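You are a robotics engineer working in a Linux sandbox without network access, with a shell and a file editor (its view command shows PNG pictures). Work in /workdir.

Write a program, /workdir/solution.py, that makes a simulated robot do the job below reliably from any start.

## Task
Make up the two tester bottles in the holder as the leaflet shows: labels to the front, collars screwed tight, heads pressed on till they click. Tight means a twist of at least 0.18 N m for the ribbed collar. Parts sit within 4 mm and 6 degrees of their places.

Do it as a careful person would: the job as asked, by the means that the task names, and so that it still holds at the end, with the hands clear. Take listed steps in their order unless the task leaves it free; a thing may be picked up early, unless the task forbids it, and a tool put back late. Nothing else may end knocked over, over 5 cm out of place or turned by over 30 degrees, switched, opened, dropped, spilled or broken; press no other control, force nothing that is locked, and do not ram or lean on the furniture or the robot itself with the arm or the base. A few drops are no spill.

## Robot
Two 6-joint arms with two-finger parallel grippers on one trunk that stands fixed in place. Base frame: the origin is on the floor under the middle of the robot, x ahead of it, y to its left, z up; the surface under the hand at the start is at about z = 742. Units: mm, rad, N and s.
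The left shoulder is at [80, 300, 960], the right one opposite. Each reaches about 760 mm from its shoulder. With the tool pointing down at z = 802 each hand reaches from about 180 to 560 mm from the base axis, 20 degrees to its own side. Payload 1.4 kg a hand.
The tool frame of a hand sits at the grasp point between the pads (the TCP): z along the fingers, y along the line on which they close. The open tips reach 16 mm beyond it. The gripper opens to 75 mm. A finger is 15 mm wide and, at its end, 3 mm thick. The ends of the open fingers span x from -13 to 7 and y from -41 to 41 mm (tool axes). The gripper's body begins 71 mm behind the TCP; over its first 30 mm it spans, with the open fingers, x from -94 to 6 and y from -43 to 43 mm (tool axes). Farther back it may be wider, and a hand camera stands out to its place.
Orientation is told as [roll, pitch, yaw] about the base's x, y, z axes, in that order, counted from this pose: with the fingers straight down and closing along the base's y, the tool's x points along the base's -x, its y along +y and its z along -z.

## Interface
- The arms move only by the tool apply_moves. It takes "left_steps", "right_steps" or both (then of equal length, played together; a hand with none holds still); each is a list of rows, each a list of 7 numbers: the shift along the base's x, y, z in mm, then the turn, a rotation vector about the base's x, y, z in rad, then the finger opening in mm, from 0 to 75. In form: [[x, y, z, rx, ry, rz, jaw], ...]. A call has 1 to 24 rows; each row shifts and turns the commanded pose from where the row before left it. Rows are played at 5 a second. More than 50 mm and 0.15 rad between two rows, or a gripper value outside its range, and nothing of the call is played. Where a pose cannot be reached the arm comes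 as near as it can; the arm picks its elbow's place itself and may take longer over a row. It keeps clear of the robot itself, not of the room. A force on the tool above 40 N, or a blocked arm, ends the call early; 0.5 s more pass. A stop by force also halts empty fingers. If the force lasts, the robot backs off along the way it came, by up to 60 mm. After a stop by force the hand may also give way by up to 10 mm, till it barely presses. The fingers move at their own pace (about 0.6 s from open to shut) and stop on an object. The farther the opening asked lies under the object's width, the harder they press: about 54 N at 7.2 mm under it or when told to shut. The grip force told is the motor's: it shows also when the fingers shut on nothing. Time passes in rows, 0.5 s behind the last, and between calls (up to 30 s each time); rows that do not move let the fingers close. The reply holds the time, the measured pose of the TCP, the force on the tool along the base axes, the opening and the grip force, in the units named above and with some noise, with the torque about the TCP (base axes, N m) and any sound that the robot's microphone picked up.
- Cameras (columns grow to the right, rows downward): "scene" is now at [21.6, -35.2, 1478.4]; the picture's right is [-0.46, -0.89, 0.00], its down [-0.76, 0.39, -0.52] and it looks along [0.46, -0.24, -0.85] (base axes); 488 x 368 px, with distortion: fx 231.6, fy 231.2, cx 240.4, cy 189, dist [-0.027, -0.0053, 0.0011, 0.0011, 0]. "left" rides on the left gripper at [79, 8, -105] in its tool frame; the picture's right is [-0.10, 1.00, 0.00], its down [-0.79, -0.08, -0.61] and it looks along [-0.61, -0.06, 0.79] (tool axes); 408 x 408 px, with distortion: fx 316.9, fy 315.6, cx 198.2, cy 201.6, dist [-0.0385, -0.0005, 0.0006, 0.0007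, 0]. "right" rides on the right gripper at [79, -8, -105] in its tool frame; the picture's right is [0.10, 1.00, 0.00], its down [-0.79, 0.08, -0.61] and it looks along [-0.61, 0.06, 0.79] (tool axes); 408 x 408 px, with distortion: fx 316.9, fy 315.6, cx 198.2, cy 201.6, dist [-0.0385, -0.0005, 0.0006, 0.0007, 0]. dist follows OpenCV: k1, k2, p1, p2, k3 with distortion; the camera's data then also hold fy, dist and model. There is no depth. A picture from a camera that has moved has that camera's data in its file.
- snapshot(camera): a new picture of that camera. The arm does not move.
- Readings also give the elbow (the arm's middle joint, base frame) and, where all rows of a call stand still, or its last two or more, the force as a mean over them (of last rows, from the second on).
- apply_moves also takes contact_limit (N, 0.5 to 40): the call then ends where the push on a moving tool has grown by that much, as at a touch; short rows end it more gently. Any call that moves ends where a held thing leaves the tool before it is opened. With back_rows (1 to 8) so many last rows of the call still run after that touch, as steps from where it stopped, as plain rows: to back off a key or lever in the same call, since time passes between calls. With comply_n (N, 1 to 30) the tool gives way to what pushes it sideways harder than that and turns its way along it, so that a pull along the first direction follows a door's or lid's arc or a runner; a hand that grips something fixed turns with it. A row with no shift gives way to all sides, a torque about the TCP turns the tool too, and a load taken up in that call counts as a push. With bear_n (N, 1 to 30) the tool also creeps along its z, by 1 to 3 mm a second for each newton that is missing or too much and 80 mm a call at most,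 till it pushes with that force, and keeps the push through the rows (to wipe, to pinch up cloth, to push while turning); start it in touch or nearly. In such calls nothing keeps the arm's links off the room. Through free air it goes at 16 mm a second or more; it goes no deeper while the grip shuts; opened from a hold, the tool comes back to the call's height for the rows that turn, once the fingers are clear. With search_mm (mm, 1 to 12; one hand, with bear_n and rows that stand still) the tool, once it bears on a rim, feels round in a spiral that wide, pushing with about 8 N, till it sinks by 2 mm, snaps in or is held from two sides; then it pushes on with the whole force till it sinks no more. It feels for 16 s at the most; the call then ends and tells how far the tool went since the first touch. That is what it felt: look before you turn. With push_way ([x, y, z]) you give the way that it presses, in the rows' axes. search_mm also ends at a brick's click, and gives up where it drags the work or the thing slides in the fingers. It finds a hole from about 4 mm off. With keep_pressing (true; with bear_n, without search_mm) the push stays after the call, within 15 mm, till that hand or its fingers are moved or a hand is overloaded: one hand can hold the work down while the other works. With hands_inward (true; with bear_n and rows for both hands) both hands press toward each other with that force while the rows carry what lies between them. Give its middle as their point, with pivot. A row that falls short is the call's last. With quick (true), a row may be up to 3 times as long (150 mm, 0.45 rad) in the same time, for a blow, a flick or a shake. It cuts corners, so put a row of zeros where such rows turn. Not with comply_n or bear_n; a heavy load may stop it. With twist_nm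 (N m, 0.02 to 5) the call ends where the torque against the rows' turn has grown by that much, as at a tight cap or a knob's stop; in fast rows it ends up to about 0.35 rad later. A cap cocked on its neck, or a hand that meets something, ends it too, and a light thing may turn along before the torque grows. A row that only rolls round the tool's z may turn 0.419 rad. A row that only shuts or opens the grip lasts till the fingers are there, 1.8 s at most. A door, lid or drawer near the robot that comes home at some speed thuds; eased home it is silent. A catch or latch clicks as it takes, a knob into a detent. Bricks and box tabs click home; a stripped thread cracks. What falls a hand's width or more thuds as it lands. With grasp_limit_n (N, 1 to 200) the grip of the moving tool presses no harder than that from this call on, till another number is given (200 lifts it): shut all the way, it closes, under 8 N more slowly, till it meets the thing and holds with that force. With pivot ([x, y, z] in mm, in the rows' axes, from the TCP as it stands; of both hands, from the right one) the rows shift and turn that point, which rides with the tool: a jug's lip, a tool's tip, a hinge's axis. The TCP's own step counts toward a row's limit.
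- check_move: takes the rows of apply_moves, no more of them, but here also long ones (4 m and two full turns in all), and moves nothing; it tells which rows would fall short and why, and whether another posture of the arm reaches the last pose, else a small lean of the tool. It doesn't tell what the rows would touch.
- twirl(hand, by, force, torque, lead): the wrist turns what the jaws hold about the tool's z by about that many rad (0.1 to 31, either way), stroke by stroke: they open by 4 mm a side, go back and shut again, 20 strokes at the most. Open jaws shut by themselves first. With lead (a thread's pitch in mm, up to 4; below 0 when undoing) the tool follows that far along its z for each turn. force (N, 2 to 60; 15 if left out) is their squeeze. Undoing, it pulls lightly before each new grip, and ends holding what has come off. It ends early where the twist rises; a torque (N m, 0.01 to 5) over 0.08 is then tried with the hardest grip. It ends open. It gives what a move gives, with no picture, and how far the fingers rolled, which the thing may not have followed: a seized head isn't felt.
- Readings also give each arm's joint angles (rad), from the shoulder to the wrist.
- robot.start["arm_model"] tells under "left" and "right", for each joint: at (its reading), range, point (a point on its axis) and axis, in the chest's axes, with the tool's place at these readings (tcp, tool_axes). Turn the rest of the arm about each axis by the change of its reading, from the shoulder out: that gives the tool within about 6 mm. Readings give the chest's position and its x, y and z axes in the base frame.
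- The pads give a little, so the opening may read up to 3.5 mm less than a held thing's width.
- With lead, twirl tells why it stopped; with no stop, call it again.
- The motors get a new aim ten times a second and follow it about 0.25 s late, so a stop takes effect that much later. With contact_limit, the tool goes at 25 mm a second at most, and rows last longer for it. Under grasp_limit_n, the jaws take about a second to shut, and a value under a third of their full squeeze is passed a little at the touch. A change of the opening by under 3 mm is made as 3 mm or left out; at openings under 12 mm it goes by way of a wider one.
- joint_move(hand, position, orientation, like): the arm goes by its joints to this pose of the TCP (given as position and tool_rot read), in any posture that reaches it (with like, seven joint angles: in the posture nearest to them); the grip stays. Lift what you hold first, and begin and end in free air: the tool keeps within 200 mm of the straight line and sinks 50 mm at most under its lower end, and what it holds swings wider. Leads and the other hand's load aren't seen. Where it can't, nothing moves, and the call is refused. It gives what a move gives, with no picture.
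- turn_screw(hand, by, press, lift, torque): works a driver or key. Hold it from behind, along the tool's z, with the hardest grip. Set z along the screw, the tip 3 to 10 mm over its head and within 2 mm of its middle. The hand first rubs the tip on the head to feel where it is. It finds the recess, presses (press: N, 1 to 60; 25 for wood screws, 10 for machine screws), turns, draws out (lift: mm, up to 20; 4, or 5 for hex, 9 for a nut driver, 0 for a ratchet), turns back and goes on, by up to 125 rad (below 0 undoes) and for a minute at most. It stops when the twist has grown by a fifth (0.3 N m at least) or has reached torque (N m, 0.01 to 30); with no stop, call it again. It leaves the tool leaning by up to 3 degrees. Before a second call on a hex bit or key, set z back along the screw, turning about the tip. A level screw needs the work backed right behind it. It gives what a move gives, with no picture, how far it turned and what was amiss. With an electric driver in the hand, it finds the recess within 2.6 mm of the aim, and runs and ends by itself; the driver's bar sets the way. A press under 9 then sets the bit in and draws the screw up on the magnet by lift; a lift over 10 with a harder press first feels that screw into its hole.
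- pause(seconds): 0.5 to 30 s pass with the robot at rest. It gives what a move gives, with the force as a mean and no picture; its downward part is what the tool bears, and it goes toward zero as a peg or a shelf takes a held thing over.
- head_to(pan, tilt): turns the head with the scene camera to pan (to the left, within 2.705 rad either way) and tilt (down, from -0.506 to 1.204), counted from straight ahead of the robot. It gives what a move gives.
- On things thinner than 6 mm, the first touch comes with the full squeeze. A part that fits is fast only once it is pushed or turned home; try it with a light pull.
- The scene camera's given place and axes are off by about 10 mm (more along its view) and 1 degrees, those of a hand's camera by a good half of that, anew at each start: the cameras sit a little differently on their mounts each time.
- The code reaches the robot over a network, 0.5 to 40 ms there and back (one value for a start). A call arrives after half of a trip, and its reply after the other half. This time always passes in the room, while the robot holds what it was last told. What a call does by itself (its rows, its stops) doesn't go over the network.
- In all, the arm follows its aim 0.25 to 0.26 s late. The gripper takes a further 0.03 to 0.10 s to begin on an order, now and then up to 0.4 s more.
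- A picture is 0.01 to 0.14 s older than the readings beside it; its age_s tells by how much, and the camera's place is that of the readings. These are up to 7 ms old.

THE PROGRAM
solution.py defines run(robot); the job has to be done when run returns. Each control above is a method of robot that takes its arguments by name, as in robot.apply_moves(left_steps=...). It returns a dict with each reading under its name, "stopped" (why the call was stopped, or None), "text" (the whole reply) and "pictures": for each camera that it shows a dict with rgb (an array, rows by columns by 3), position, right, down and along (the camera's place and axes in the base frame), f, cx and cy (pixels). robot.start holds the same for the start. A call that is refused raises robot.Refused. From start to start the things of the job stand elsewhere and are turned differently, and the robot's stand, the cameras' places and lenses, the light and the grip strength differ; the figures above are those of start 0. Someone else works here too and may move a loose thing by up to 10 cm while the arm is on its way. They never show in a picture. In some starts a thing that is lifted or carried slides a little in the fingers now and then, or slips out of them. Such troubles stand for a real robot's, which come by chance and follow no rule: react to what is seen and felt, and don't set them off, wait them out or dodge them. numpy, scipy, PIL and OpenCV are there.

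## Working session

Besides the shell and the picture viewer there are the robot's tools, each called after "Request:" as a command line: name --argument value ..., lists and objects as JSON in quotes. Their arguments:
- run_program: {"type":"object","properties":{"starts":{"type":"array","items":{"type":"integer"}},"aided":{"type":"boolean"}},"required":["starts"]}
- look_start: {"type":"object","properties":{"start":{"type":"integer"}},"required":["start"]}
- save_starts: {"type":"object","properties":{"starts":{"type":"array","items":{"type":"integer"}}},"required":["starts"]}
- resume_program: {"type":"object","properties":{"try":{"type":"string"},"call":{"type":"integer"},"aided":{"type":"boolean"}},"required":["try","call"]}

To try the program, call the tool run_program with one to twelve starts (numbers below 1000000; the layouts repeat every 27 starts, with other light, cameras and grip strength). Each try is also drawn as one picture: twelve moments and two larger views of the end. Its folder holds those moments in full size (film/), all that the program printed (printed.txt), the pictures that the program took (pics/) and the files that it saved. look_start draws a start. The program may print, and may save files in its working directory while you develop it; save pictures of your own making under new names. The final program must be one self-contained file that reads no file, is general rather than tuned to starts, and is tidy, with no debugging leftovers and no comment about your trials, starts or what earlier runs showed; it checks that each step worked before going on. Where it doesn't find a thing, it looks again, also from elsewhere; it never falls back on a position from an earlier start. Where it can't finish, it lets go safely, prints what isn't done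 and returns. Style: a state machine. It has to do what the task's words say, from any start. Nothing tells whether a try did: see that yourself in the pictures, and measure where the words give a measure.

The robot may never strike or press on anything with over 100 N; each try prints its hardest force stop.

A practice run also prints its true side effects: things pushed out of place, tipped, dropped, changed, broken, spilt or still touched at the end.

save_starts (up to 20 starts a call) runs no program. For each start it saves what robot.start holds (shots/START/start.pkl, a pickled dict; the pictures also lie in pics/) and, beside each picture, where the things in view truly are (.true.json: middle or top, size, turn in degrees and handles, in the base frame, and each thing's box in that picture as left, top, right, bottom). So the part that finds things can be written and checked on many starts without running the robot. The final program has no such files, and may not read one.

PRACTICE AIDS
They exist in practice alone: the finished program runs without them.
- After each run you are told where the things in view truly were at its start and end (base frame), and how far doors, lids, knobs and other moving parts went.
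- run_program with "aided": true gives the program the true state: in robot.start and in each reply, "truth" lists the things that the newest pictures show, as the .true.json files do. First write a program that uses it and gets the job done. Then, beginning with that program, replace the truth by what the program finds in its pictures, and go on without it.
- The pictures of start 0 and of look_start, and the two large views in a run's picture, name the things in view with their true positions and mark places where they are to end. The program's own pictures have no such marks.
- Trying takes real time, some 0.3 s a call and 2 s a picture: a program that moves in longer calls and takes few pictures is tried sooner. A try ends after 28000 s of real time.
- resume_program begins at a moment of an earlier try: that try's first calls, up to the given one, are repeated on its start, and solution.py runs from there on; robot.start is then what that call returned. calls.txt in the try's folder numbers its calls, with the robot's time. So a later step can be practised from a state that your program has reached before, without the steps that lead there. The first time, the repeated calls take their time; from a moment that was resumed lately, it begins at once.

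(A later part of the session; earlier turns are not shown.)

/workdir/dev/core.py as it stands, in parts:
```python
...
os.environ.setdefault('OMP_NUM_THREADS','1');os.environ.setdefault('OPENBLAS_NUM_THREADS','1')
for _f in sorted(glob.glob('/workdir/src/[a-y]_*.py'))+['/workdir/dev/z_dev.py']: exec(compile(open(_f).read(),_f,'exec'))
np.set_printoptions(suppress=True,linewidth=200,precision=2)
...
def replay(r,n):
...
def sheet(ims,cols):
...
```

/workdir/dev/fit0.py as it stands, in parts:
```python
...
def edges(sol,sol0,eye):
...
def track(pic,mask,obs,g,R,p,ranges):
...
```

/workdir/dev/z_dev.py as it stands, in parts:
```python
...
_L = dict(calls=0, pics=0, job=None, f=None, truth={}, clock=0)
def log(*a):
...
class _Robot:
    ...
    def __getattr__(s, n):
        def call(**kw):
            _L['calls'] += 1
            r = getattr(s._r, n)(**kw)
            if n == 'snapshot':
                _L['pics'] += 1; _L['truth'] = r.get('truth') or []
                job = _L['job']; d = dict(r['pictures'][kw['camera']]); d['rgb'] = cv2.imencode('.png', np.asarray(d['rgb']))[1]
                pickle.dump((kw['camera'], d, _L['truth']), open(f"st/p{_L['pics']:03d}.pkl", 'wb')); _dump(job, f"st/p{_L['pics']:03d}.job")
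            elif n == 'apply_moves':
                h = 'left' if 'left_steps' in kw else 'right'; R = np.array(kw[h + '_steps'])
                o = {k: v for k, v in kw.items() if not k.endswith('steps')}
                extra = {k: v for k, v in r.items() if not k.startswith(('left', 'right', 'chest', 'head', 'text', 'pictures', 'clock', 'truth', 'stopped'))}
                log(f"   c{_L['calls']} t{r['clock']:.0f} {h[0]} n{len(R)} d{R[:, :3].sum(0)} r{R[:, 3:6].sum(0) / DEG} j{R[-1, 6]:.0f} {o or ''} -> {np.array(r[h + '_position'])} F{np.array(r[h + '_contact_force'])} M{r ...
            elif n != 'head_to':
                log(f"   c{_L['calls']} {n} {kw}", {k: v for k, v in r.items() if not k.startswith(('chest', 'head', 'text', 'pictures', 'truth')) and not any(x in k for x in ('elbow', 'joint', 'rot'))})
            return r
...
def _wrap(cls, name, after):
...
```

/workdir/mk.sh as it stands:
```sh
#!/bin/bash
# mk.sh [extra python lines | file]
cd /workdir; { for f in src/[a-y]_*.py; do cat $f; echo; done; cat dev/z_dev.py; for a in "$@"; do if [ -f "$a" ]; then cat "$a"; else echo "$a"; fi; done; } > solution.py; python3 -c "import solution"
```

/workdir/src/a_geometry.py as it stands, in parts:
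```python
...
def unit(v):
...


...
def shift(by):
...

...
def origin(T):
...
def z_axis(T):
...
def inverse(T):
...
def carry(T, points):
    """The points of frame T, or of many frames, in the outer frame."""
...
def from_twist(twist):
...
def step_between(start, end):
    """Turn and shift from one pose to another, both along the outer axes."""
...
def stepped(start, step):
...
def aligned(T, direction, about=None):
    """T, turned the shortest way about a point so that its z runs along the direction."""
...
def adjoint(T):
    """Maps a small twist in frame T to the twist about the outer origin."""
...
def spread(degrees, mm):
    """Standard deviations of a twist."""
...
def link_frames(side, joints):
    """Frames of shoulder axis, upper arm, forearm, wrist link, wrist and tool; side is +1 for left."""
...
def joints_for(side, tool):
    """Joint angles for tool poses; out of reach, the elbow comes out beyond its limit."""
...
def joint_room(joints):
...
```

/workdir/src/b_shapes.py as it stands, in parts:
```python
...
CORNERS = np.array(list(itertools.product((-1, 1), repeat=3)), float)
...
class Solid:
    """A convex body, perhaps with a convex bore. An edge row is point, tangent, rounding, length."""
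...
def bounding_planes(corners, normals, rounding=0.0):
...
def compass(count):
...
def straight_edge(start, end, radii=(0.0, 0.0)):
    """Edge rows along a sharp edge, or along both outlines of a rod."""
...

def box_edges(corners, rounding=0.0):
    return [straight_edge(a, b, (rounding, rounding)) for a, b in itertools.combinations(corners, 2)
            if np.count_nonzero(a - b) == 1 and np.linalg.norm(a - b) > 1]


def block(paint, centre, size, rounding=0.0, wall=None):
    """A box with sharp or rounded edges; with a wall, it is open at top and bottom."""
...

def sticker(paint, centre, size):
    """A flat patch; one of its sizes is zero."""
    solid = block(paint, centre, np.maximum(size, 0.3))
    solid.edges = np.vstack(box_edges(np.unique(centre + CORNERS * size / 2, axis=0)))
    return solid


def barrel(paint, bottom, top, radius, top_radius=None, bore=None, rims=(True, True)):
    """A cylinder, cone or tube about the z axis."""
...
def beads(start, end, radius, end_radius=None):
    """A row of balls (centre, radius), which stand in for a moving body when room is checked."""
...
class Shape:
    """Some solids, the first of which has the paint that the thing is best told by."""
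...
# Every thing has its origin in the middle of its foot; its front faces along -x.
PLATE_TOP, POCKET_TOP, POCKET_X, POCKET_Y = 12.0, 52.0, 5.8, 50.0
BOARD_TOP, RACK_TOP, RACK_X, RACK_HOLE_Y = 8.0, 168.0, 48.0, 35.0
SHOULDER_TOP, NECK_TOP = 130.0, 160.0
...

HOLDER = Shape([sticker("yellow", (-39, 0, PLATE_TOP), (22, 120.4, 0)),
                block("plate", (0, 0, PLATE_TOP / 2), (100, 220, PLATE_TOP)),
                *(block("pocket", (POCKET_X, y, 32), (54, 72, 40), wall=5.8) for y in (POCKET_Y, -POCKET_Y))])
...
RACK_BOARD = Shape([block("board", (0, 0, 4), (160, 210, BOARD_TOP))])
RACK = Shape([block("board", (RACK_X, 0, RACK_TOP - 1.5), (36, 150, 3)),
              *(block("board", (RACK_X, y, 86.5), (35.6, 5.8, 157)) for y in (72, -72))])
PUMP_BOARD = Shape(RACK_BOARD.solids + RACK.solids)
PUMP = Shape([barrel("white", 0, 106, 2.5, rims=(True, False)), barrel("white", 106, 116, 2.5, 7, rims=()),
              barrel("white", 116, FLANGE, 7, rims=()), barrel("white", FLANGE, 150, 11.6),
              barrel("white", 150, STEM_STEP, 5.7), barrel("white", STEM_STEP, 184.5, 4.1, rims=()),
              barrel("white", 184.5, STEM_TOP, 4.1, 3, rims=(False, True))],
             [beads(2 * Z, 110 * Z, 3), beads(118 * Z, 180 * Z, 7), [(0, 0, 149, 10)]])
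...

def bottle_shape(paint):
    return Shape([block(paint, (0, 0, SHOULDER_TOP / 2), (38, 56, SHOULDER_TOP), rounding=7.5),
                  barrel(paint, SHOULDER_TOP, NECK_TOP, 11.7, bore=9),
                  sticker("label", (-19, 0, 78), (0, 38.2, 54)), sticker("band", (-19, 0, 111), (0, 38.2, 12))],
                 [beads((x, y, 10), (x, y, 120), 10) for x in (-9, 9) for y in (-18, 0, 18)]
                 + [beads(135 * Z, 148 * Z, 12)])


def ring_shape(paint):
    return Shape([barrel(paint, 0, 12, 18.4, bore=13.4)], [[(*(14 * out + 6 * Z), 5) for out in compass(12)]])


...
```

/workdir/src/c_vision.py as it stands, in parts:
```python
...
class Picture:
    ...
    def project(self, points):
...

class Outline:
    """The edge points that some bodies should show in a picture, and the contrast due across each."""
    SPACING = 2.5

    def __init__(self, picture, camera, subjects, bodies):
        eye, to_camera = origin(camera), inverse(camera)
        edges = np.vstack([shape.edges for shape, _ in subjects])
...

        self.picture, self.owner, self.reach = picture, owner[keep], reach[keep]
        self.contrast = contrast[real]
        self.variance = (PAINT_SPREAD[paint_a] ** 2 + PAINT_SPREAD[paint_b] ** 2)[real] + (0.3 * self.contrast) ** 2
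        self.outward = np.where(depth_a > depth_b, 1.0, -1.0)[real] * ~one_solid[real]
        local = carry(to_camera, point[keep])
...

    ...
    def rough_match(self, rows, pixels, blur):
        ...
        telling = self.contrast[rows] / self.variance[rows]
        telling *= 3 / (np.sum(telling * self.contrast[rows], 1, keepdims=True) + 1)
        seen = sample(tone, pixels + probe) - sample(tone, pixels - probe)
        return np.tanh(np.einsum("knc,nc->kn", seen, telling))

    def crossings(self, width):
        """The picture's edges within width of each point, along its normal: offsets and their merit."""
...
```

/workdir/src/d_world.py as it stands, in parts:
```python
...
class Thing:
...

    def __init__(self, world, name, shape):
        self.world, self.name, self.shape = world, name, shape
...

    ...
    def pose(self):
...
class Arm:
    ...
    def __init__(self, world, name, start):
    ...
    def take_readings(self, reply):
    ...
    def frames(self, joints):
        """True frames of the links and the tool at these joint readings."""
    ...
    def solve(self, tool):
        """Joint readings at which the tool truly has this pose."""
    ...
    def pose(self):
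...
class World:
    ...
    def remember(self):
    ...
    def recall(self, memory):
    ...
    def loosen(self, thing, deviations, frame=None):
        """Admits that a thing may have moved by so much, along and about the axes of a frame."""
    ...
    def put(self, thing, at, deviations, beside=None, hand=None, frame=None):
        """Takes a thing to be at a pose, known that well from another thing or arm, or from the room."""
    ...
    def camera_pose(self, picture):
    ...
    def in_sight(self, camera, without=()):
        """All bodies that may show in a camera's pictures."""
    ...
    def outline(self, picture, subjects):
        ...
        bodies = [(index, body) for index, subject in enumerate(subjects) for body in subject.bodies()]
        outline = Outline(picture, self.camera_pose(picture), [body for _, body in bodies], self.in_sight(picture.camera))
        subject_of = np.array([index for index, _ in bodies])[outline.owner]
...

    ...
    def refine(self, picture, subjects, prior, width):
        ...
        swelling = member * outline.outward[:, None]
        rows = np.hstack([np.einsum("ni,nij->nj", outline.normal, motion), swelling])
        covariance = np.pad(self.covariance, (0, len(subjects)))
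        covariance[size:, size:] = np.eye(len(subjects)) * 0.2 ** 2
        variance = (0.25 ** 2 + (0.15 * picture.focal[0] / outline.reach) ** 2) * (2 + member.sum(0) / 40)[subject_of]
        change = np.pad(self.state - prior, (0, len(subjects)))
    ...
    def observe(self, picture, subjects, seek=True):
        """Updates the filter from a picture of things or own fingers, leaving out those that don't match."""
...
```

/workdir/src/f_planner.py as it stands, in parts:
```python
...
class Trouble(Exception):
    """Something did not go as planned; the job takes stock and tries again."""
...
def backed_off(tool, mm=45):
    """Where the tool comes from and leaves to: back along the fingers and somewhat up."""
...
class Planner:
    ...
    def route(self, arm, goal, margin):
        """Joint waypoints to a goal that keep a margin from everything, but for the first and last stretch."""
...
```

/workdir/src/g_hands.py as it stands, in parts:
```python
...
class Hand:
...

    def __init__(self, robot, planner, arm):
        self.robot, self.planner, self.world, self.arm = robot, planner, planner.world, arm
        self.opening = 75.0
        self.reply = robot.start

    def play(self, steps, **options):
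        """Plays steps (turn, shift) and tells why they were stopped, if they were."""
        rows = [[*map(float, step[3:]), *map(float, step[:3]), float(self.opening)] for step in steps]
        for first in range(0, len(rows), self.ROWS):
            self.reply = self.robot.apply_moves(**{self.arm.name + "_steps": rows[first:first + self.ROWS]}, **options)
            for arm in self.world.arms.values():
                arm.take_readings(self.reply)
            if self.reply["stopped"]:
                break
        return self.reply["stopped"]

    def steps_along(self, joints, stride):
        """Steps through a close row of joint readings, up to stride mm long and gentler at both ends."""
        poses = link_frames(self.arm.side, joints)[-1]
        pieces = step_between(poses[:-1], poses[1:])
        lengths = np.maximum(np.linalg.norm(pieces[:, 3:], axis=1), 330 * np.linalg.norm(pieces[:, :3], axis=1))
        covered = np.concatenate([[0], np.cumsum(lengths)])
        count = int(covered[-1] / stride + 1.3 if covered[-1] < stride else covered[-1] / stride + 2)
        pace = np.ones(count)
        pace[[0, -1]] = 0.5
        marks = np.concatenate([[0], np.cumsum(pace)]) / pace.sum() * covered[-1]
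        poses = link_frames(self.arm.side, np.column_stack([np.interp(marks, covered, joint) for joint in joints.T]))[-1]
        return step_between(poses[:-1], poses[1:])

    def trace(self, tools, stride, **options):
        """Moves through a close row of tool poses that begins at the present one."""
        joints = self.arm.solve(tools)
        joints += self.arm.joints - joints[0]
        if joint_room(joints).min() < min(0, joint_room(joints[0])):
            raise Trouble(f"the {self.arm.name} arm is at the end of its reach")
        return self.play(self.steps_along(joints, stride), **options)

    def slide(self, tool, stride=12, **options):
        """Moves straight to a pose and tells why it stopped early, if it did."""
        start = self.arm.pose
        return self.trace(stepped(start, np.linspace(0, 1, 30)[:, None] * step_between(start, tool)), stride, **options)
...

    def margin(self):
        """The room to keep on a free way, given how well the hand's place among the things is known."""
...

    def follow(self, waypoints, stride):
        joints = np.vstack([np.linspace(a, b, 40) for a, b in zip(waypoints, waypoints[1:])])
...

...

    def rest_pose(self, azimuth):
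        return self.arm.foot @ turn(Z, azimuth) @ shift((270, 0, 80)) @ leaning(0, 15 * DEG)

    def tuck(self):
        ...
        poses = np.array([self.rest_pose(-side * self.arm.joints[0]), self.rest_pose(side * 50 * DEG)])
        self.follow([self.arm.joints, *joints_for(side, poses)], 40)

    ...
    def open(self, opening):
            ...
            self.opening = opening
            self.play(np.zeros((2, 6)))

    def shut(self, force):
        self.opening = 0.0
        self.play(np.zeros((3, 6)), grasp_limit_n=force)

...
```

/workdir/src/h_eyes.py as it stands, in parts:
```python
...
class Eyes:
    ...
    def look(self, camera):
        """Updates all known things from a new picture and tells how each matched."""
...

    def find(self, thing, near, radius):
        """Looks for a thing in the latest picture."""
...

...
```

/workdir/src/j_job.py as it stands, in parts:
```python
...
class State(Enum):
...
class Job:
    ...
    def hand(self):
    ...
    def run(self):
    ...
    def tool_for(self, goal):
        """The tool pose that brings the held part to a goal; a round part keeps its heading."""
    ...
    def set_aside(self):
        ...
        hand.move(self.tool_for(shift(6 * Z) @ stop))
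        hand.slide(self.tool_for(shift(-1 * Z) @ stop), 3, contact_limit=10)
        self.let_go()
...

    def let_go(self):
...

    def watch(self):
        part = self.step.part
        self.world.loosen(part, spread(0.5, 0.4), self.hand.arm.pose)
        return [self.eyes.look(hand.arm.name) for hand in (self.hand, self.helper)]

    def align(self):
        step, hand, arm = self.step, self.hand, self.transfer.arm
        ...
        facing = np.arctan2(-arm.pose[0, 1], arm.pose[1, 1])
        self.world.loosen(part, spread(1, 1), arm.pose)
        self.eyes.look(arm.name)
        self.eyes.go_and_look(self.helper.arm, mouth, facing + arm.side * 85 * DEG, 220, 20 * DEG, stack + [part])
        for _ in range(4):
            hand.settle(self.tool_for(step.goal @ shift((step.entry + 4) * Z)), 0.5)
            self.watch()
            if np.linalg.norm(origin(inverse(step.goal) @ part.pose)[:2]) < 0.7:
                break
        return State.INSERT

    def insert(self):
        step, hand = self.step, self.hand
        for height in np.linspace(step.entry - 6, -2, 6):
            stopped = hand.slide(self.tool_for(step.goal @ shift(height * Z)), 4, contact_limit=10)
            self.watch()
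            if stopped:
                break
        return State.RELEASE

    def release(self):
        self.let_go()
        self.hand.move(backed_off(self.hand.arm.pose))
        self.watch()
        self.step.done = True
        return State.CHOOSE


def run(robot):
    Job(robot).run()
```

View /tmp/m.png

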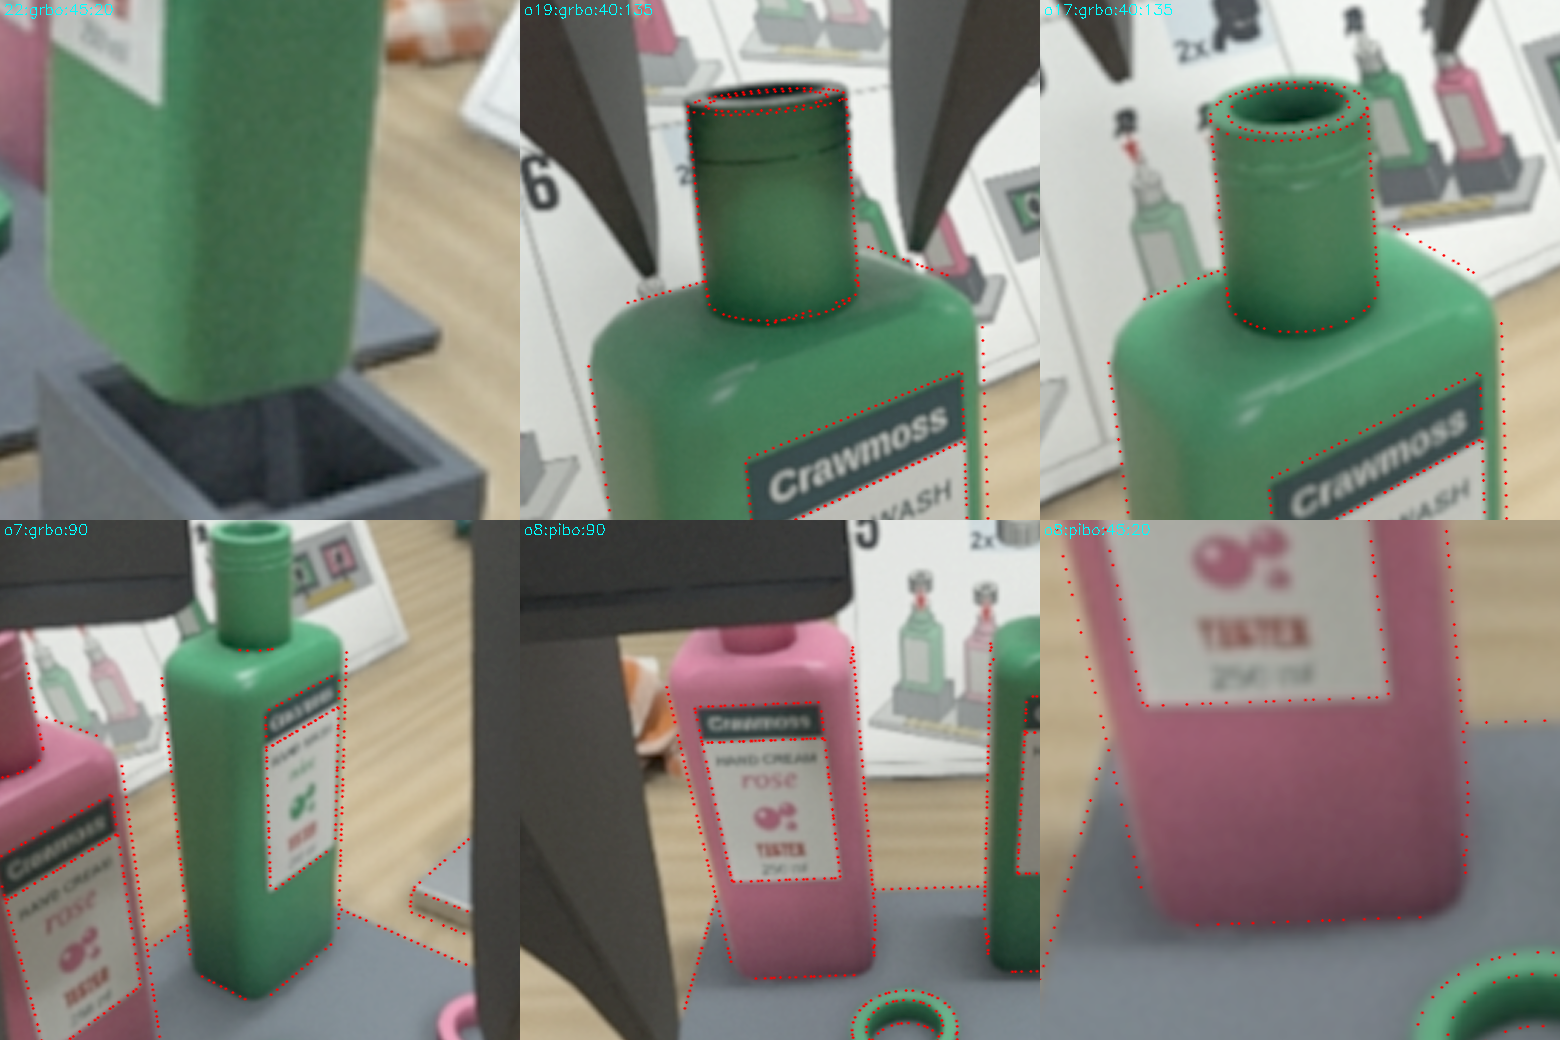

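```bash
cd /workdir; cat > dev/fitshape.py <<'EOF'
import core
from core import *
src=open('/workdir/src/c_vision.py').read().replace('self.contrast = contrast[real]','self.contrast = contrast[real]; self.rows=keep')
exec(src[src.index('class Outline'):],core.__dict__);Outline=core.Outline
def pix(shape,T,cam,pic,rows):
    e=shape.edges[rows];p=carry(T,e[:,:3]);t=e[:,3:6]@T[:3,:3].T;r=e[:,6:7];ac=np.cross(t,p-origin(cam));s=np.clip(r/np.linalg.norm(ac,axis=1,keepdims=True),-1,1)
    p=p+r*(unit(ac)*np.sqrt(1-s*s)+np.cross(t,unit(ac))*s);return pic.project(carry(inverse(cam),p))
def gather(items,minshare=.55):
    V=[]
    for r,ns,names in items:
      for n in ns:
        job,pic=replay(r,n);w=job.world
        for t in w.things:
            if t.hand: w.loosen(t,spread(4,2),t.hand.pose)
        ts=[t for t in w.things[1:] if t.known];m=w.observe(pic,ts)
        for t in ts:
            if short(t) in names:
                if not m[t].good and t.hand: m.update(w.observe(pic,[t]))
                if m[t].due>40 and m[t].share>minshare: V.append([pic,w.camera_pose(pic),t.pose,w.in_sight(pic.camera,[t]),t.name.split()[0]])
    print(len(V),'views');return V
def fit(V,f,P,fixed=(),its=6):
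    names=[k for k in P if k not in fixed];P={k:v+1e-3*np.random.rand() for k,v in P.items()};P0=dict(P);n=len(names)
    for it in range(its):
        H=np.eye(n)/1.;g=np.array([P0[k]-P[k] for k in names])/1.;back=[];sq=[];sh=[]
        S={c:[f(c,**P)]+[f(c,**{**P,k:P[k]+1e-5}) for k in names] for c in {v[4] for v in V}}
        for v in V:
            pic,cam,T,bodies,c=v;s=S[c][0];o=Outline(pic,cam,[(s,T)],bodies+[(s,T)]);off,mer=o.crossings(5)
            tol=max(3*.6**it,.8);votes=mer/(1+(off/tol)**2/2)**2;k=votes.argmax(1);i=np.arange(len(o));r=off[i,k];wt=votes[i,k]
            p0=pix(s,T,cam,pic,o.rows)
            A=np.column_stack([np.sum((pix(x,T,cam,pic,o.rows)-p0)*o.normal,1)*1e5 for x in S[c][1:]])
            B=np.einsum('ni,nij->nj',o.normal,o.by_twist)@adjoint(T)
            BB=np.linalg.inv(B.T*wt@B+np.diag(1/spread(1,1.5)**2));AB=A.T*wt@B
            H+=A.T*wt@A-AB@BB@AB.T;g+=A.T@(wt*r)-AB@BB@(B.T@(wt*r));back.append((BB,AB,B.T@(wt*r)));sq.append(np.sum(wt*r*r)/wt.sum());sh.append(np.minimum(wt/.4,1).mean())
        d=np.linalg.solve(H,g)
        for k,x in zip(names,d): P[k]+=x
        for v,(BB,AB,b) in zip(V,back): v[2]=v[2]@from_twist(BB@(b-AB.T@d))
    print('rms',np.sqrt(np.mean(sq)).round(2),'share',np.mean(sh).round(2),' '.join(f'{k}={P[k]:.2f}({s:.2f})' for k,s in zip(names,np.sqrt(np.diag(np.linalg.inv(H))))))
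    return P
def show(V,f,P,idx,S=460,half=None,z=None):
    ims=[]
    for i in idx:
        pic,cam,T,bodies,c=V[i];s=f(c,**P);o=Outline(pic,cam,[(s,T)],bodies+[(s,T)]);lo,hi=o.pixel.min(0),o.pixel.max(0);p=(lo+hi)/2;k=-S/((hi-lo).max()+20)
        M=np.array([[k,0,S/2-k*p[0]],[0,k,S/2-k*p[1]]]);im=(255*(cv2.warpAffine(pic.rgb,M,(S,S),flags=cv2.INTER_CUBIC)/255)**.7).astype(np.uint8)
        for q in o.pixel@M[:,:2].T+M[:,2]: cv2.circle(im,tuple((q*8).astype(int)),5,(255,0,0),-1,cv2.LINE_AA,3)
        ims.append(im)
    sheet(ims,4)
EOF
cat > dev/fs1.py <<'EOF'
from fitshape import *
def bottle(c,a,b,rv,rt,rb,zs,zb,rn,rn2,zn,bore,lx,lw,l0,l1,l2,zj):
    body=block(c,(0,0,65),(38,56,130),rounding=9)
    E=[straight_edge((sx*(a-rv),sy*(b-rv),10),(sx*(a-rv),sy*(b-rv),118),(rv,rv)) for sx in(1,-1) for sy in(1,-1)]
    for z,r in((zs-rt,rt),(zb+rb,rb)):
        for s in(1,-1): E+=[straight_edge((s*(a-r),-18,z),(s*(a-r),18,z),(r,r)),straight_edge((-9,s*(b-r),z),(9,s*(b-r),z),(r,r))]
    body.edges=np.vstack(E)
    return Shape([body,barrel(c,zj,zn,rn,rn2,bore=bore),sticker('label',(-lx,0,(l0+l1)/2),(0,lw,l1-l0)),sticker('band',(-lx,0,(l1+l2)/2),(0,lw,l2-l1))])
V=gather([('008',[6,7,8,17,18,19,20,22,24,32,36,40,42],['grbo']),('008',[7,8,22,45,46,47,48,50,52,60],['pibo'])])
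P=fit(V,bottle,dict(a=19,b=28,rv=9,rt=9,rb=9,zs=130,zb=0,rn=11.7,rn2=11.7,zn=160,bore=9,lx=19.3,lw=38.2,l0=51,l1=105,l2=117,zj=130),fixed=('a','b','zn'),its=8)
show(V,bottle,P,[1,3,5,7])
def ring(c,r,b,h): return Shape([barrel(c,0,h,r,bore=b)])
V=gather([('008',[8,22,71,72,73,74,75,76,78,93,94,95,96,97,98],['grri','piri'])]);fit(V,ring,dict(r=18.4,b=13.4,h=12))
EOF
cd dev; python3 fs1.py
```

```text
22 views
rms 0.3 share 0.9 rv=9.83(0.14) rt=10.04(0.57) rb=7.81(0.84) zs=129.74(0.22) zb=-1.54(0.52) rn=11.76(0.05) rn2=11.80(0.06) bore=8.46(0.14) lx=19.28(0.07) lw=38.01(0.12) l0=50.31(0.21) l1=105.12(0.13) l2=116.16(0.12) zj=129.79(0.13)
21 views
rms 0.29 share 0.91 r=18.35(0.05) b=13.41(0.05) h=11.67(0.05)
```

View /tmp/m.png

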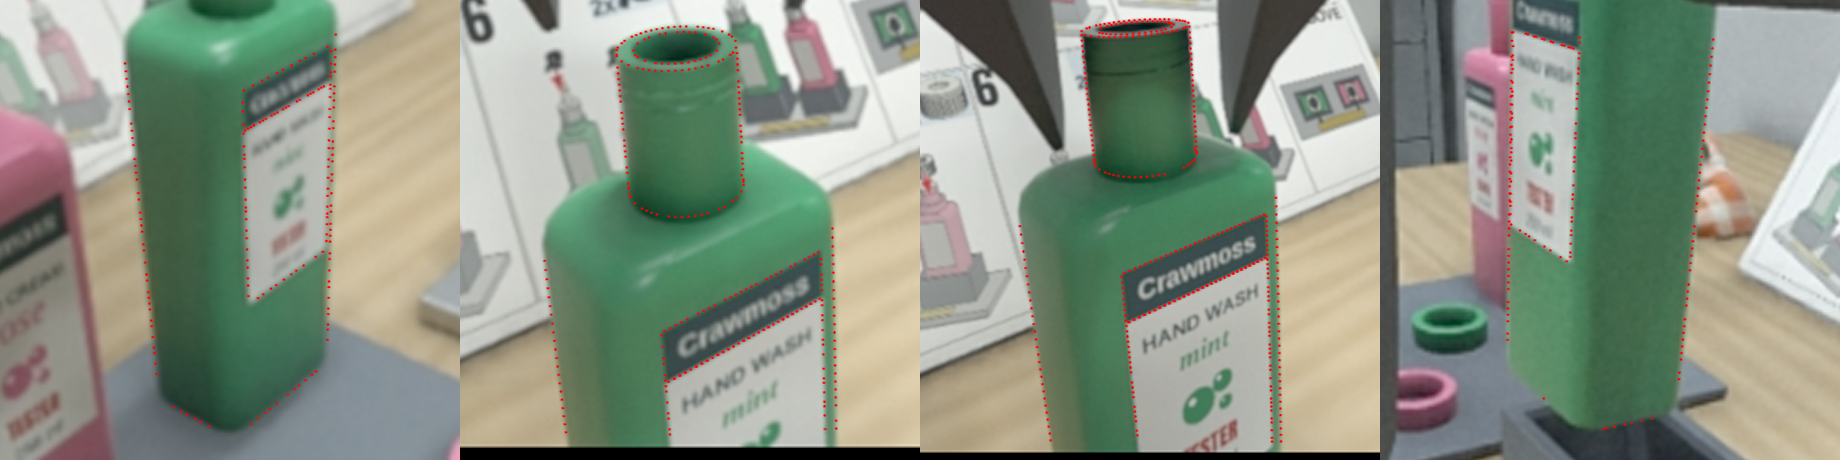

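```bash
cd /workdir; python3 - <<'EOF'
p='/workdir/src/b_shapes.py';s=open(p).read()
a=s.index('def bottle_shape');b=s.index('def ring_shape')
s=s[:a]+'''def bottle_body(paint, wide=9.9, narrow=3.0):
    """A box with widely rounded sides and shoulder, and a narrowly rounded foot."""
    posts = np.array([(1, 1, 0), (-1, 1, 0), (-1, -1, 0), (1, -1, 0)]) * (19 - wide, 28 - wide, 0)
    top, foot = posts + (SHOULDER_TOP - wide) * Z, posts + narrow * Z
    normals = unit(np.vstack([compass(24), *(compass(16) + up * Z for up in (-1, 0.5, 1.5)), Z, -Z]))
    foot_rim = (foot[:, None] + (wide - narrow) * compass(48)).reshape(-1, 3)
    planes = np.minimum(bounding_planes(top, normals, wide), bounding_planes(foot_rim, normals, narrow))
    edges = []
    for i, out in enumerate((wide - narrow) * compass(4)):
        edges += [straight_edge(foot[i], top[i], (wide, wide)), straight_edge(top[i - 1], top[i], (wide, wide)),
                  straight_edge(foot[i - 1] + out, foot[i] + out, (narrow, narrow))]
    return Solid(paint, (CORNERS + Z) * (19, 28, SHOULDER_TOP / 2), planes, np.vstack(edges))


def bottle_shape(paint):
    return Shape([bottle_body(paint), barrel(paint, SHOULDER_TOP - 0.1, NECK_TOP, 11.8, bore=8.5),
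                  sticker("label", (-19.3, 0, 77.7), (0, 38, 54.8)), sticker("band", (-19.3, 0, 110.7), (0, 38, 11.1))],
                 [beads((x, y, 10), (x, y, 120), 10) for x in (-9, 9) for y in (-18, 0, 18)]
                 + [beads(135 * Z, 148 * Z, 12)])


'''+s[b:]
a=s.index('def box_edges');b=s.index('def sticker')
s=s[:a]+'''def box_edges(corners):
    return [straight_edge(a, b) for a, b in itertools.combinations(corners, 2)
            if np.count_nonzero(a - b) == 1 and np.linalg.norm(a - b) > 1]


def block(paint, centre, size, wall=None):
    """A box; with a wall, it is open at top and bottom."""
    corners = centre + CORNERS * np.array(size) / 2
    edges, bore = box_edges(corners), None
    if wall:
        inner = corners - CORNERS * [wall, wall, 0]
        edges, bore = edges + box_edges(inner), bounding_planes(inner, compass(4))
    return Solid(paint, corners, bounding_planes(corners, np.vstack([np.eye(3), -np.eye(3)])), np.vstack(edges), bore)


'''+s[b:]
s=s.replace('barrel(paint, 0, 12, 18.4, bore=13.4)','barrel(paint, 0.15, 11.85, 18.35, bore=13.4)')
open(p,'w').write(s)
EOF
cat > dev/fs2.py <<'EOF'
from fitshape import *
def bottle(c,wide,narrow,l0,l1,l2):
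    return Shape([bottle_body(c,wide,narrow),barrel(c,129.9,160,11.8,bore=8.5),sticker('label',(-19.3,0,(l0+l1)/2),(0,38,l1-l0)),sticker('band',(-19.3,0,(l1+l2)/2),(0,38,l2-l1))])
V=gather([('008',[6,7,8,17,18,19,20,22,24,32,36,40,42],['grbo']),('008',[7,8,22,45,46,47,48,50,52,60],['pibo'])])
P=fit(V,bottle,dict(wide=9.9,narrow=3,l0=50.3,l1=105.1,l2=116.2))
def holder(c,px,py,p0,p1,x,y,sx,sy,top,wall,yx,yw,yl):
    return Shape([sticker("yellow", (yx, 0, 12.2), (yw, yl, 0)),block("plate", (0, 0, (p0+p1)/2), (px, py, p1-p0)),*(block("pocket", (x, s*y, (12+top)/2), (sx, sy, top-12), wall=wall) for s in (1,-1))])
V=gather([('008',[6,9,10,11,15,16,22,42,50],['ho'])]);P=fit(V,holder,dict(px=100,py=220,p0=0,p1=12,x=5.8,y=50,sx=54,sy=72,top=52,wall=5.8,yx=-39,yw=22,yl=120.4),fixed=('y',))
def rack(c,bx,by,b0,x,tx,ty,t0,t1,lx,ly,y):
    return Shape([block("board", (0, 0, (8+b0)/2), (bx, by, 8-b0)),block("board", (x, 0, (t0+t1)/2), (tx, ty, t1-t0)),*(block("board", (x, s*y, (8+t0)/2), (lx, ly, t0-8)) for s in (1,-1))])
V=gather([('008',[11,12,13,14,21,49,50,75,115,143],['pubo'])]);P=fit(V,rack,dict(bx=160,by=210,b0=0,x=48,tx=36,ty=150,t0=165,t1=168,lx=35.6,ly=5.8,y=72),fixed=('by',))
def pump(c,rt,z0,z1,z2,rb,rf,f0,f1,rs,zs,rp,zc,zt,rc):
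    return Shape([barrel("white", z0, z1, rt, rims=(True, False)), barrel("white", z1, z2, rt, rb, rims=()),barrel("white", z2, f0, rb, rims=()), barrel("white", f0, f1, rf),barrel("white", f1, zs, rs), barrel("white", zs, zc, rp, rims=()),barrel("white", zc, zt, rp, rc, rims=(False, True))])
V=gather([('008',[14,21,49,115,116,117,118,119,120,122,143,144,145,146],['pu0','pu1'])]);P=fit(V,pump,dict(rt=2.5,z0=0,z1=106,z2=116,rb=7,rf=11.6,f0=148,f1=150,rs=5.7,zs=176,rp=4.1,zc=184.5,zt=186,rc=3),fixed=('zt',))
show(V,pump,P,[0,6,9,len(V)-1])
EOF
cd dev; python3 fs2.py; awk '/== PICK step4/,/== INSERT step4/' ../runs/008_start3/log.txt | head -22 | cut -c1-200
```

```text
23 views
rms 0.3 share 0.89 wide=9.89(0.08) narrow=3.72(0.41) l0=50.19(0.15) l1=105.22(0.06) l2=116.29(0.06)
9 views
rms 0.28 share 0.85 px=99.69(0.19) py=218.84(0.16) p0=0.00(1.00) p1=11.42(0.12) x=5.01(0.12) sx=54.04(0.08) sy=71.97(0.07) top=52.00(0.08) wall=5.61(0.05) yx=-39.59(0.14) yw=21.58(0.13) yl=120.30(0.20)
9 views
rms 0.23 share 0.9 bx=159.71(0.34) b0=1.92(0.19) x=48.51(0.24) tx=36.05(0.39) ty=150.24(0.35) t0=164.64(0.25) t1=168.34(0.25) lx=34.99(0.20) ly=5.69(0.08) y=72.24(0.11)
17 views
rms 0.3 share 0.86 rt=2.59(0.03) z0=0.24(0.55) z1=106.00(1.00) z2=116.00(1.00) rb=6.88(0.03) rf=11.59(0.08) f0=148.25(0.17) f1=150.16(0.15) rs=5.88(0.03) zs=176.09(0.11) rp=4.30(0.05) zc=184.50(1.00) rc=2.94(0.22)
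== PICK step4 pump call248 cpu54
   c249 t268 l n19 d[-157.7  561.7   66.4] r[ 1.1 28.  97.3] j75  -> [ 231.1  512.  1047. ] F[ 1.9  0.8 -1.1] M[-0.04, -0.04, -0.03] g74.7/0.1  
   c250 t270 r n9 d[  39.9 -156.1   -7. ] r[ 15.3 -11.6 -20.7] j52  -> [ 496.6 -306.4  976.6] F[-0.1  0.2  1.7] M[-0.02, 0.06, -0.06] g52.0/0.0  
   c251 t272 r n2 d[0. 0. 0.] r[0. 0. 0.] j27  -> [ 496.7 -306.6  975.6] F[0.7 0.  0.5] M[-0.03, 0.01, -0.01] g28.1/0.0  
  p115 r pubo201:86 pu0173:90 pu1159:79 T[-2.8 -0.3 -1.6] T[210.5  13.3 106.5]/90
   c253 t274 r n4 d[ 14.8  -2.1 -24. ] r[ 0.3 -0.1 -0.3] j27  -> [ 511.3 -308.2  951. ] F[-4.4  1.  -1.2] M[-0.07, 0.05, -0.04] g28.1/0.0  
  p116 r pubo207:87 pu0207:96 pu1191:78 T[-2.2 -0.1 -1.7] T[211.   13.5 106.4]/90
   c255 t275 r n3 d[  9.5  -0.8 -14.9] r[-0.1 -0.4  0.2] j27  -> [ 522.1 -309.2  937.3] F[-3.6  0.9 -0.4] M[-0.01, 0.02, 0.02] g28.1/0.0  
   c256 t276 r n1 d[-1.   0.3 -1.4] r[-0.  -0.   0.3] j27  -> [ 521.5 -309.   935.7] F[1.8 0.8 0.5] M[-0.01, 0.01, -0.01] g28.1/0.1  
  p117 r pubo189:88 pu0225:92 pu1202:83 T[-1.8  0.  -1.8] T[211.3  13.6 106.4]/90
   c258 t278 r n3 d[0. 0. 0.] r[0. 0. 0.] j0 {'grasp_limit_n': 20} -> [ 521.7 -309.   935.9] F[ 0.8  1.  -0.2] M[0.02, -0.01, -0.04] g10.9/22.3  
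   c259 t282 r n15 d[  0.    1.  162.1] r[-0. -0. -0.] j0  -> [ 521.6 -307.3 1098.9] F[-4.9 -0.6 -3.5] M[-0.02, -0.05, 0.02] g10.9/22.3  
  p118 r pu0218:41 inhand[-0.8  0.   5.3] a[-44.  -0.] T[-1.5  1.  -2. ] T[211.3  13.6 106.4]/90
== ALIGN step4 pump call260 cpu55
   c261 t285 r n11 d[-42.1 255.   32.5] r[-8.5 -8.3 33.6] j0  -> [ 478.4  -54.3 1130. ] F[-2.  -1.3 -2.2] M[0.07, 0.01, 0.08] g10.9/22.7  
  p119 r pu0228:72 inhand[0.2 0.1 5.9] a[-40.1  -0.3] T[ 6.8  3.4 -0.5]/12 T[211.3  13.6 106.4]/90
   c263 t289 l n18 d[ 209.  -500.1  -61.9] r[  -1.9  -18.8 -102.9] j75  -> [440.   10.9 983.8] F[ 2.8 -2.3  1.4] M[0.03, 0.02, -0.06] g74.7/0.1  
  p120 l ho368:57 pubo247:44 grbo312:23 pibo196:15 grri88:33 piri28:36 pu063:5 pu122:8 co046:86 co155:76 he037:78 he134:62 inhand[0.2 0.1 5.9] a[-40.1  -0.3] T[ 6.2  1.6 -0.5]/12 T[211.   11.8 106.3]/
   c265 t291 r n4 d[-27.   17.3  -8.8] r[-3.4  4.4 -1.1] j0  -> [ 459.8  -42.5 1125.2] F[-2.7 -1.9 -2.2] M[0.01, -0.05, 0.07] g10.9/22.8  
   c266 t292 r n2 d[-8.7  5.8 -4. ] r[-0.9  1.6 -0.7] j0  -> [ 459.8  -42.5 1125.3] F[-2.1 -2.8 -1.8] M[0.04, -0.03, 0.03] g10.9/22.3  
   c267 t292 r n2 d[-8.7  5.8 -4.1] r[-1.   1.6 -0.8] j0  -> [ 459.8  -42.5 1125.3] F[-1.7 -2.9 -3. ] M[-0.02, -0.01, 0.0] g10.9/22.3  
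   c268 t293 r n2 d[-8.7  5.8 -4.1] r[-1.   1.6 -0.8] j0  -> [ 459.8  -42.5 1125.3] F[-2.5 -2.3 -1.9] M[0.02, -0.01, 0.06] g10.9/22.5  
```

View /tmp/m.png

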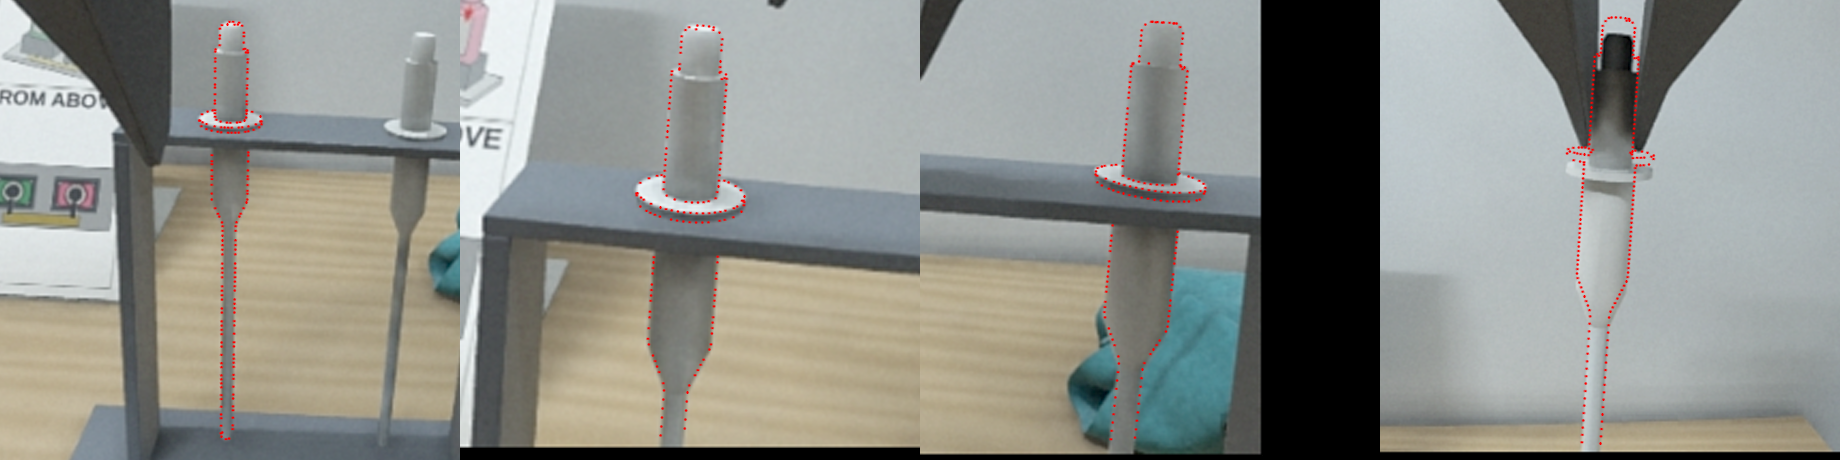

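```bash
cd /workdir; python3 - <<'EOF'
def sub(p,*pairs):
    p='/workdir/'+p;s=open(p).read()
    for a,b in zip(pairs[::2],pairs[1::2]):
        assert a in s,(p,a);s=s.replace(a,b)
    open(p,'w').write(s)
def cut(p,a,b,new):
    p='/workdir/'+p;s=open(p).read();i=s.index(a);j=s.index(b,i) if b else len(s);open(p,'w').write(s[:i]+new+s[j:])
import inspect
open('/workdir/ed.py','w').write('''def sub(p,*pairs):
    p='/workdir/'+p;s=open(p).read()
    for a,b in zip(pairs[::2],pairs[1::2]):
        assert a in s,(p,a);s=s.replace(a,b)
    open(p,'w').write(s)
def cut(p,a,b,new):
    p='/workdir/'+p;s=open(p).read();i=s.index(a);j=s.index(b,i) if b else len(s);open(p,'w').write(s[:i]+new+s[j:])
''')
sub('src/b_shapes.py','narrow=3.0','narrow=3.7','12.0, 52.0, 5.8, 50.0','12.0, 52.0, 5.0, 50.0','(-39, 0, PLATE_TOP), (22, 120.4, 0)','(-39.5, 0, PLATE_TOP + 0.1), (21.6, 120.3, 0)',
 'block("plate", (0, 0, PLATE_TOP / 2), (100, 220, PLATE_TOP))','block("plate", (0, 0, 5.8), (99.7, 219, 11.6))','wall=5.8','wall=5.65',
 '8.0, 168.0, 48.0, 35.0','8.0, 168.0, 48.3, 35.0','(36, 150, 3))','(36, 150, 3.5))','(35.6, 5.8, 157)) for y in (72, -72)','(35.2, 5.7, 157)) for y in (72.1, -72.1)',
 '0, 106, 2.5,','0, 106, 2.55,','106, 116, 2.5, 7,','106, 116, 2.55, 6.9,','FLANGE, 7,','FLANGE, 6.9,','STEM_STEP, 5.7','STEM_STEP, 5.9','184.5, 4.1','184.5, 4.3','STEM_TOP, 4.1, 3','STEM_TOP, 4.3, 3')
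sub('src/c_vision.py','def __init__(self, picture, camera, subjects, bodies):','def __init__(self, picture, camera, subjects, bodies, shadows=()):',
'''        self.outward =''','''        for shadow in shadows:
            self.variance[:, 0] += 2 * np.exp(-np.sum((point[keep] - shadow) ** 2, 1) / 22 ** 2)
        self.outward =''',
'''        telling *= 3 / (np.sum(telling * self.contrast[rows], 1, keepdims=True) + 1)
''','''        vague = 1 / (np.sum(telling * self.contrast[rows], 1) + 1)
''','''        return np.tanh(np.einsum("knc,nc->kn", seen, telling))''','''        return np.tanh(vague * (3 * np.einsum("knc,nc->kn", seen, telling) + 7 * vague * np.abs(seen[..., 0])))''')
sub('src/d_world.py','''        outline = Outline(picture, self.camera_pose(picture), [body for _, body in bodies], self.in_sight(picture.camera))''',
'''        outline = Outline(picture, self.camera_pose(picture), [body for _, body in bodies], self.in_sight(picture.camera),
                          [carry(arm.pose, (-15, 0, -18)) for arm in self.arms.values() if arm not in subjects])''',
'(2 + member.sum(0) / 40)','(2 + member.sum(0) / 25)')
cut('src/g_hands.py','    def __init__','    def margin','''    def __init__(self, robot, planner, arm):
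        self.robot, self.planner, self.world, self.arm = robot, planner, planner.world, arm
        self.aim, self.opening, self.reply = arm.read_pose, 75.0, robot.start

    def play(self, aims, **options):
        """Leads the commanded pose through some aims, a row for each."""
        poses = np.array([self.aim, *aims])
        rows = [[*map(float, step[3:]), *map(float, step[:3]), float(self.opening)]
                for step in step_between(poses[:-1], poses[1:])]
        for first in range(0, len(rows), self.ROWS):
            self.reply = self.robot.apply_moves(**{self.arm.name + "_steps": rows[first:first + self.ROWS]}, **options)
            for arm in self.world.arms.values():
                arm.take_readings(self.reply)
            if self.reply["stopped"] or "short" in self.reply["text"]:
                self.aim = self.arm.read_pose
                raise Trouble(f"the {self.arm.name} arm {self.reply['stopped'] or 'fell short'}")
        self.aim = poses[-1]

    def lag(self):
        """How far the tool stands from its aim: under 3 mm in free air, more where it touches something."""
        return np.linalg.norm(origin(self.aim) - origin(self.arm.read_pose))

    def follow(self, joints, stride):
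        """Moves along a close row of joint readings, by up to stride mm a row and gentler at both ends."""
        if joint_room(joints).min() < min(0, joint_room(joints[0])):
            raise Trouble(f"the {self.arm.name} arm is at the end of its reach")
        poses = link_frames(self.arm.side, joints)[-1]
        pieces = step_between(poses[:-1], poses[1:])
        lengths = np.maximum(np.linalg.norm(pieces[:, 3:], axis=1), 330 * np.linalg.norm(pieces[:, :3], axis=1))
        covered = np.concatenate([[0], np.cumsum(lengths)])
        pace = np.ones(int(covered[-1] / stride) + 2)
        pace[[0, -1]] = 0.5
        marks = np.cumsum(pace) / pace.sum() * covered[-1]
        self.play(link_frames(self.arm.side, np.column_stack([np.interp(marks, covered, joint) for joint in joints.T]))[-1])
        if self.lag() < 3:
            self.aim = stepped(self.aim, 0.3 * step_between(self.aim, self.arm.read_pose))

    def move(self, tool, stride=12):
        """Moves straight to a pose."""
        start = self.arm.frames(joints_for(self.arm.side, self.aim))[-1]
        self.follow(self.arm.solve(stepped(start, np.linspace(0, 1, 30)[:, None] * step_between(start, tool))), stride)

    def settle(self, tool, within):
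        """Moves to a pose and works off what the joints' friction leaves over."""
        for _ in range(4):
            self.move(tool, 8)
            if np.linalg.norm(origin(tool) - origin(self.arm.pose)) < within:
                break

''')
cut('src/g_hands.py','    def follow(self, waypoints','    def rest_pose','''    def sweep(self, waypoints, stride=40):
        """Moves through free air by the joints, after which the tool stands at its aim."""
        self.follow(np.vstack([np.linspace(a, b, 40) for a, b in zip(waypoints, waypoints[1:])]), stride)
        lag = self.lag()
        if lag > 3:
            self.aim = self.arm.read_pose
        return lag

    def travel(self, tool):
        """Goes to a pose on a free way."""
        loaded = any(thing.hand is self.arm for thing in self.world.things)
        for _ in range(2):
            if self.sweep(self.planner.route(self.arm, self.arm.solve(tool), self.margin()), 28 if loaded else 40) < 6:
                return
        raise Trouble(f"the {self.arm.name} arm is held up")

''')
sub('src/g_hands.py','self.follow([self.arm.joints, *joints_for(side, poses)], 40)','self.sweep([self.arm.joints, *joints_for(side, poses)])','np.zeros((2, 6))','[self.aim] * 2','np.zeros((3, 6))','[self.aim] * 3')
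sub('src/h_eyes.py','''    def find(self''','''    def track(self, thing, camera, slack, frame):
        """Looks at a thing that may have shifted by the slack; tells how it matched."""
        world = self.world
        match = self.look(camera)[thing]
        if match.due >= 10 and match.share < 0.85:
            memory = world.remember()
            world.loosen(thing, slack, frame)
            shifted = world.observe(self.picture, [thing])[thing]
            if shifted.good and shifted.share > match.share + 0.04:
                return shifted
            world.recall(memory)
        return match

    def find(self''')
cut('src/j_job.py','    def watch','    def align','''    def watch(self):
        part, tool = self.step.part, self.hand.arm.pose
        self.world.loosen(part, spread(0.7, 0.4), tool)
        return [self.eyes.track(part, hand.arm.name, spread((2, 6, 2), (3, 1, 3)), tool) for hand in (self.hand, self.helper)]

''')
sub('src/j_job.py','''        self.world.loosen(part, spread(1, 1), arm.pose)
        self.eyes.look(arm.name)
''','','''        for _ in range(4):
            hand.settle(self.tool_for(step.goal @ shift((step.entry + 4) * Z)), 0.5)''','''        self.watch()
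        for _ in range(3):
            hand.settle(self.tool_for(step.goal @ shift((step.entry + 4) * Z)), 0.7)''','[:2]) < 0.7:','[:2]) < 1:',
'''        hand.slide(self.tool_for(shift(-1 * Z) @ stop), 3, contact_limit=10)''','''        hand.move(self.tool_for(stop), 3)''')
cut('src/j_job.py','    def insert','def run(robot)','''    def insert(self):
        step, hand = self.step, self.hand
        for height in (step.entry - 4, step.entry / 2, 0.5):
            hand.move(self.tool_for(step.goal @ shift(height * Z)), 5)
            self.watch()
            if hand.lag() > 4:
                raise Trouble("blocked")
        return State.RELEASE

    def release(self):
        step = self.step
        self.let_go()
        self.hand.move(backed_off(self.hand.arm.pose))
        self.world.put(step.part, pose(aligned(step.part.pose, z_axis(step.goal))[:3, :3], origin(step.goal)),
                       spread((0.3, 0.3, 3), (1.5, 1.5, 0.3)), beside=step.base)
        for hand in (self.hand, self.helper):
            self.eyes.look(hand.arm.name)
        self.step.done = True
        return State.CHOOSE


''')
sub('dev/z_dev.py',"if not k.startswith(('left', 'right', 'chest',","if not k.startswith(('left_', 'right_', 'left joints', 'right joints', 'chest',",
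 "-> {np.array(r[h + '_position'])}","-> {np.array(r[h + '_position'])}")
open('/workdir/dev/z_dev.py','a').write('''_wrap(Hand, 'play', lambda h, r, *a, **k: _L['f'] and h.lag() > 2 and log('      lag', origin(h.aim) - origin(h.arm.read_pose), (joints_for(h.arm.side, h.aim) - h.arm.joints) * 1000))
''')
EOF
./mk.sh "STOP=lambda j,i: i==7"
```

```text
(no output)
```

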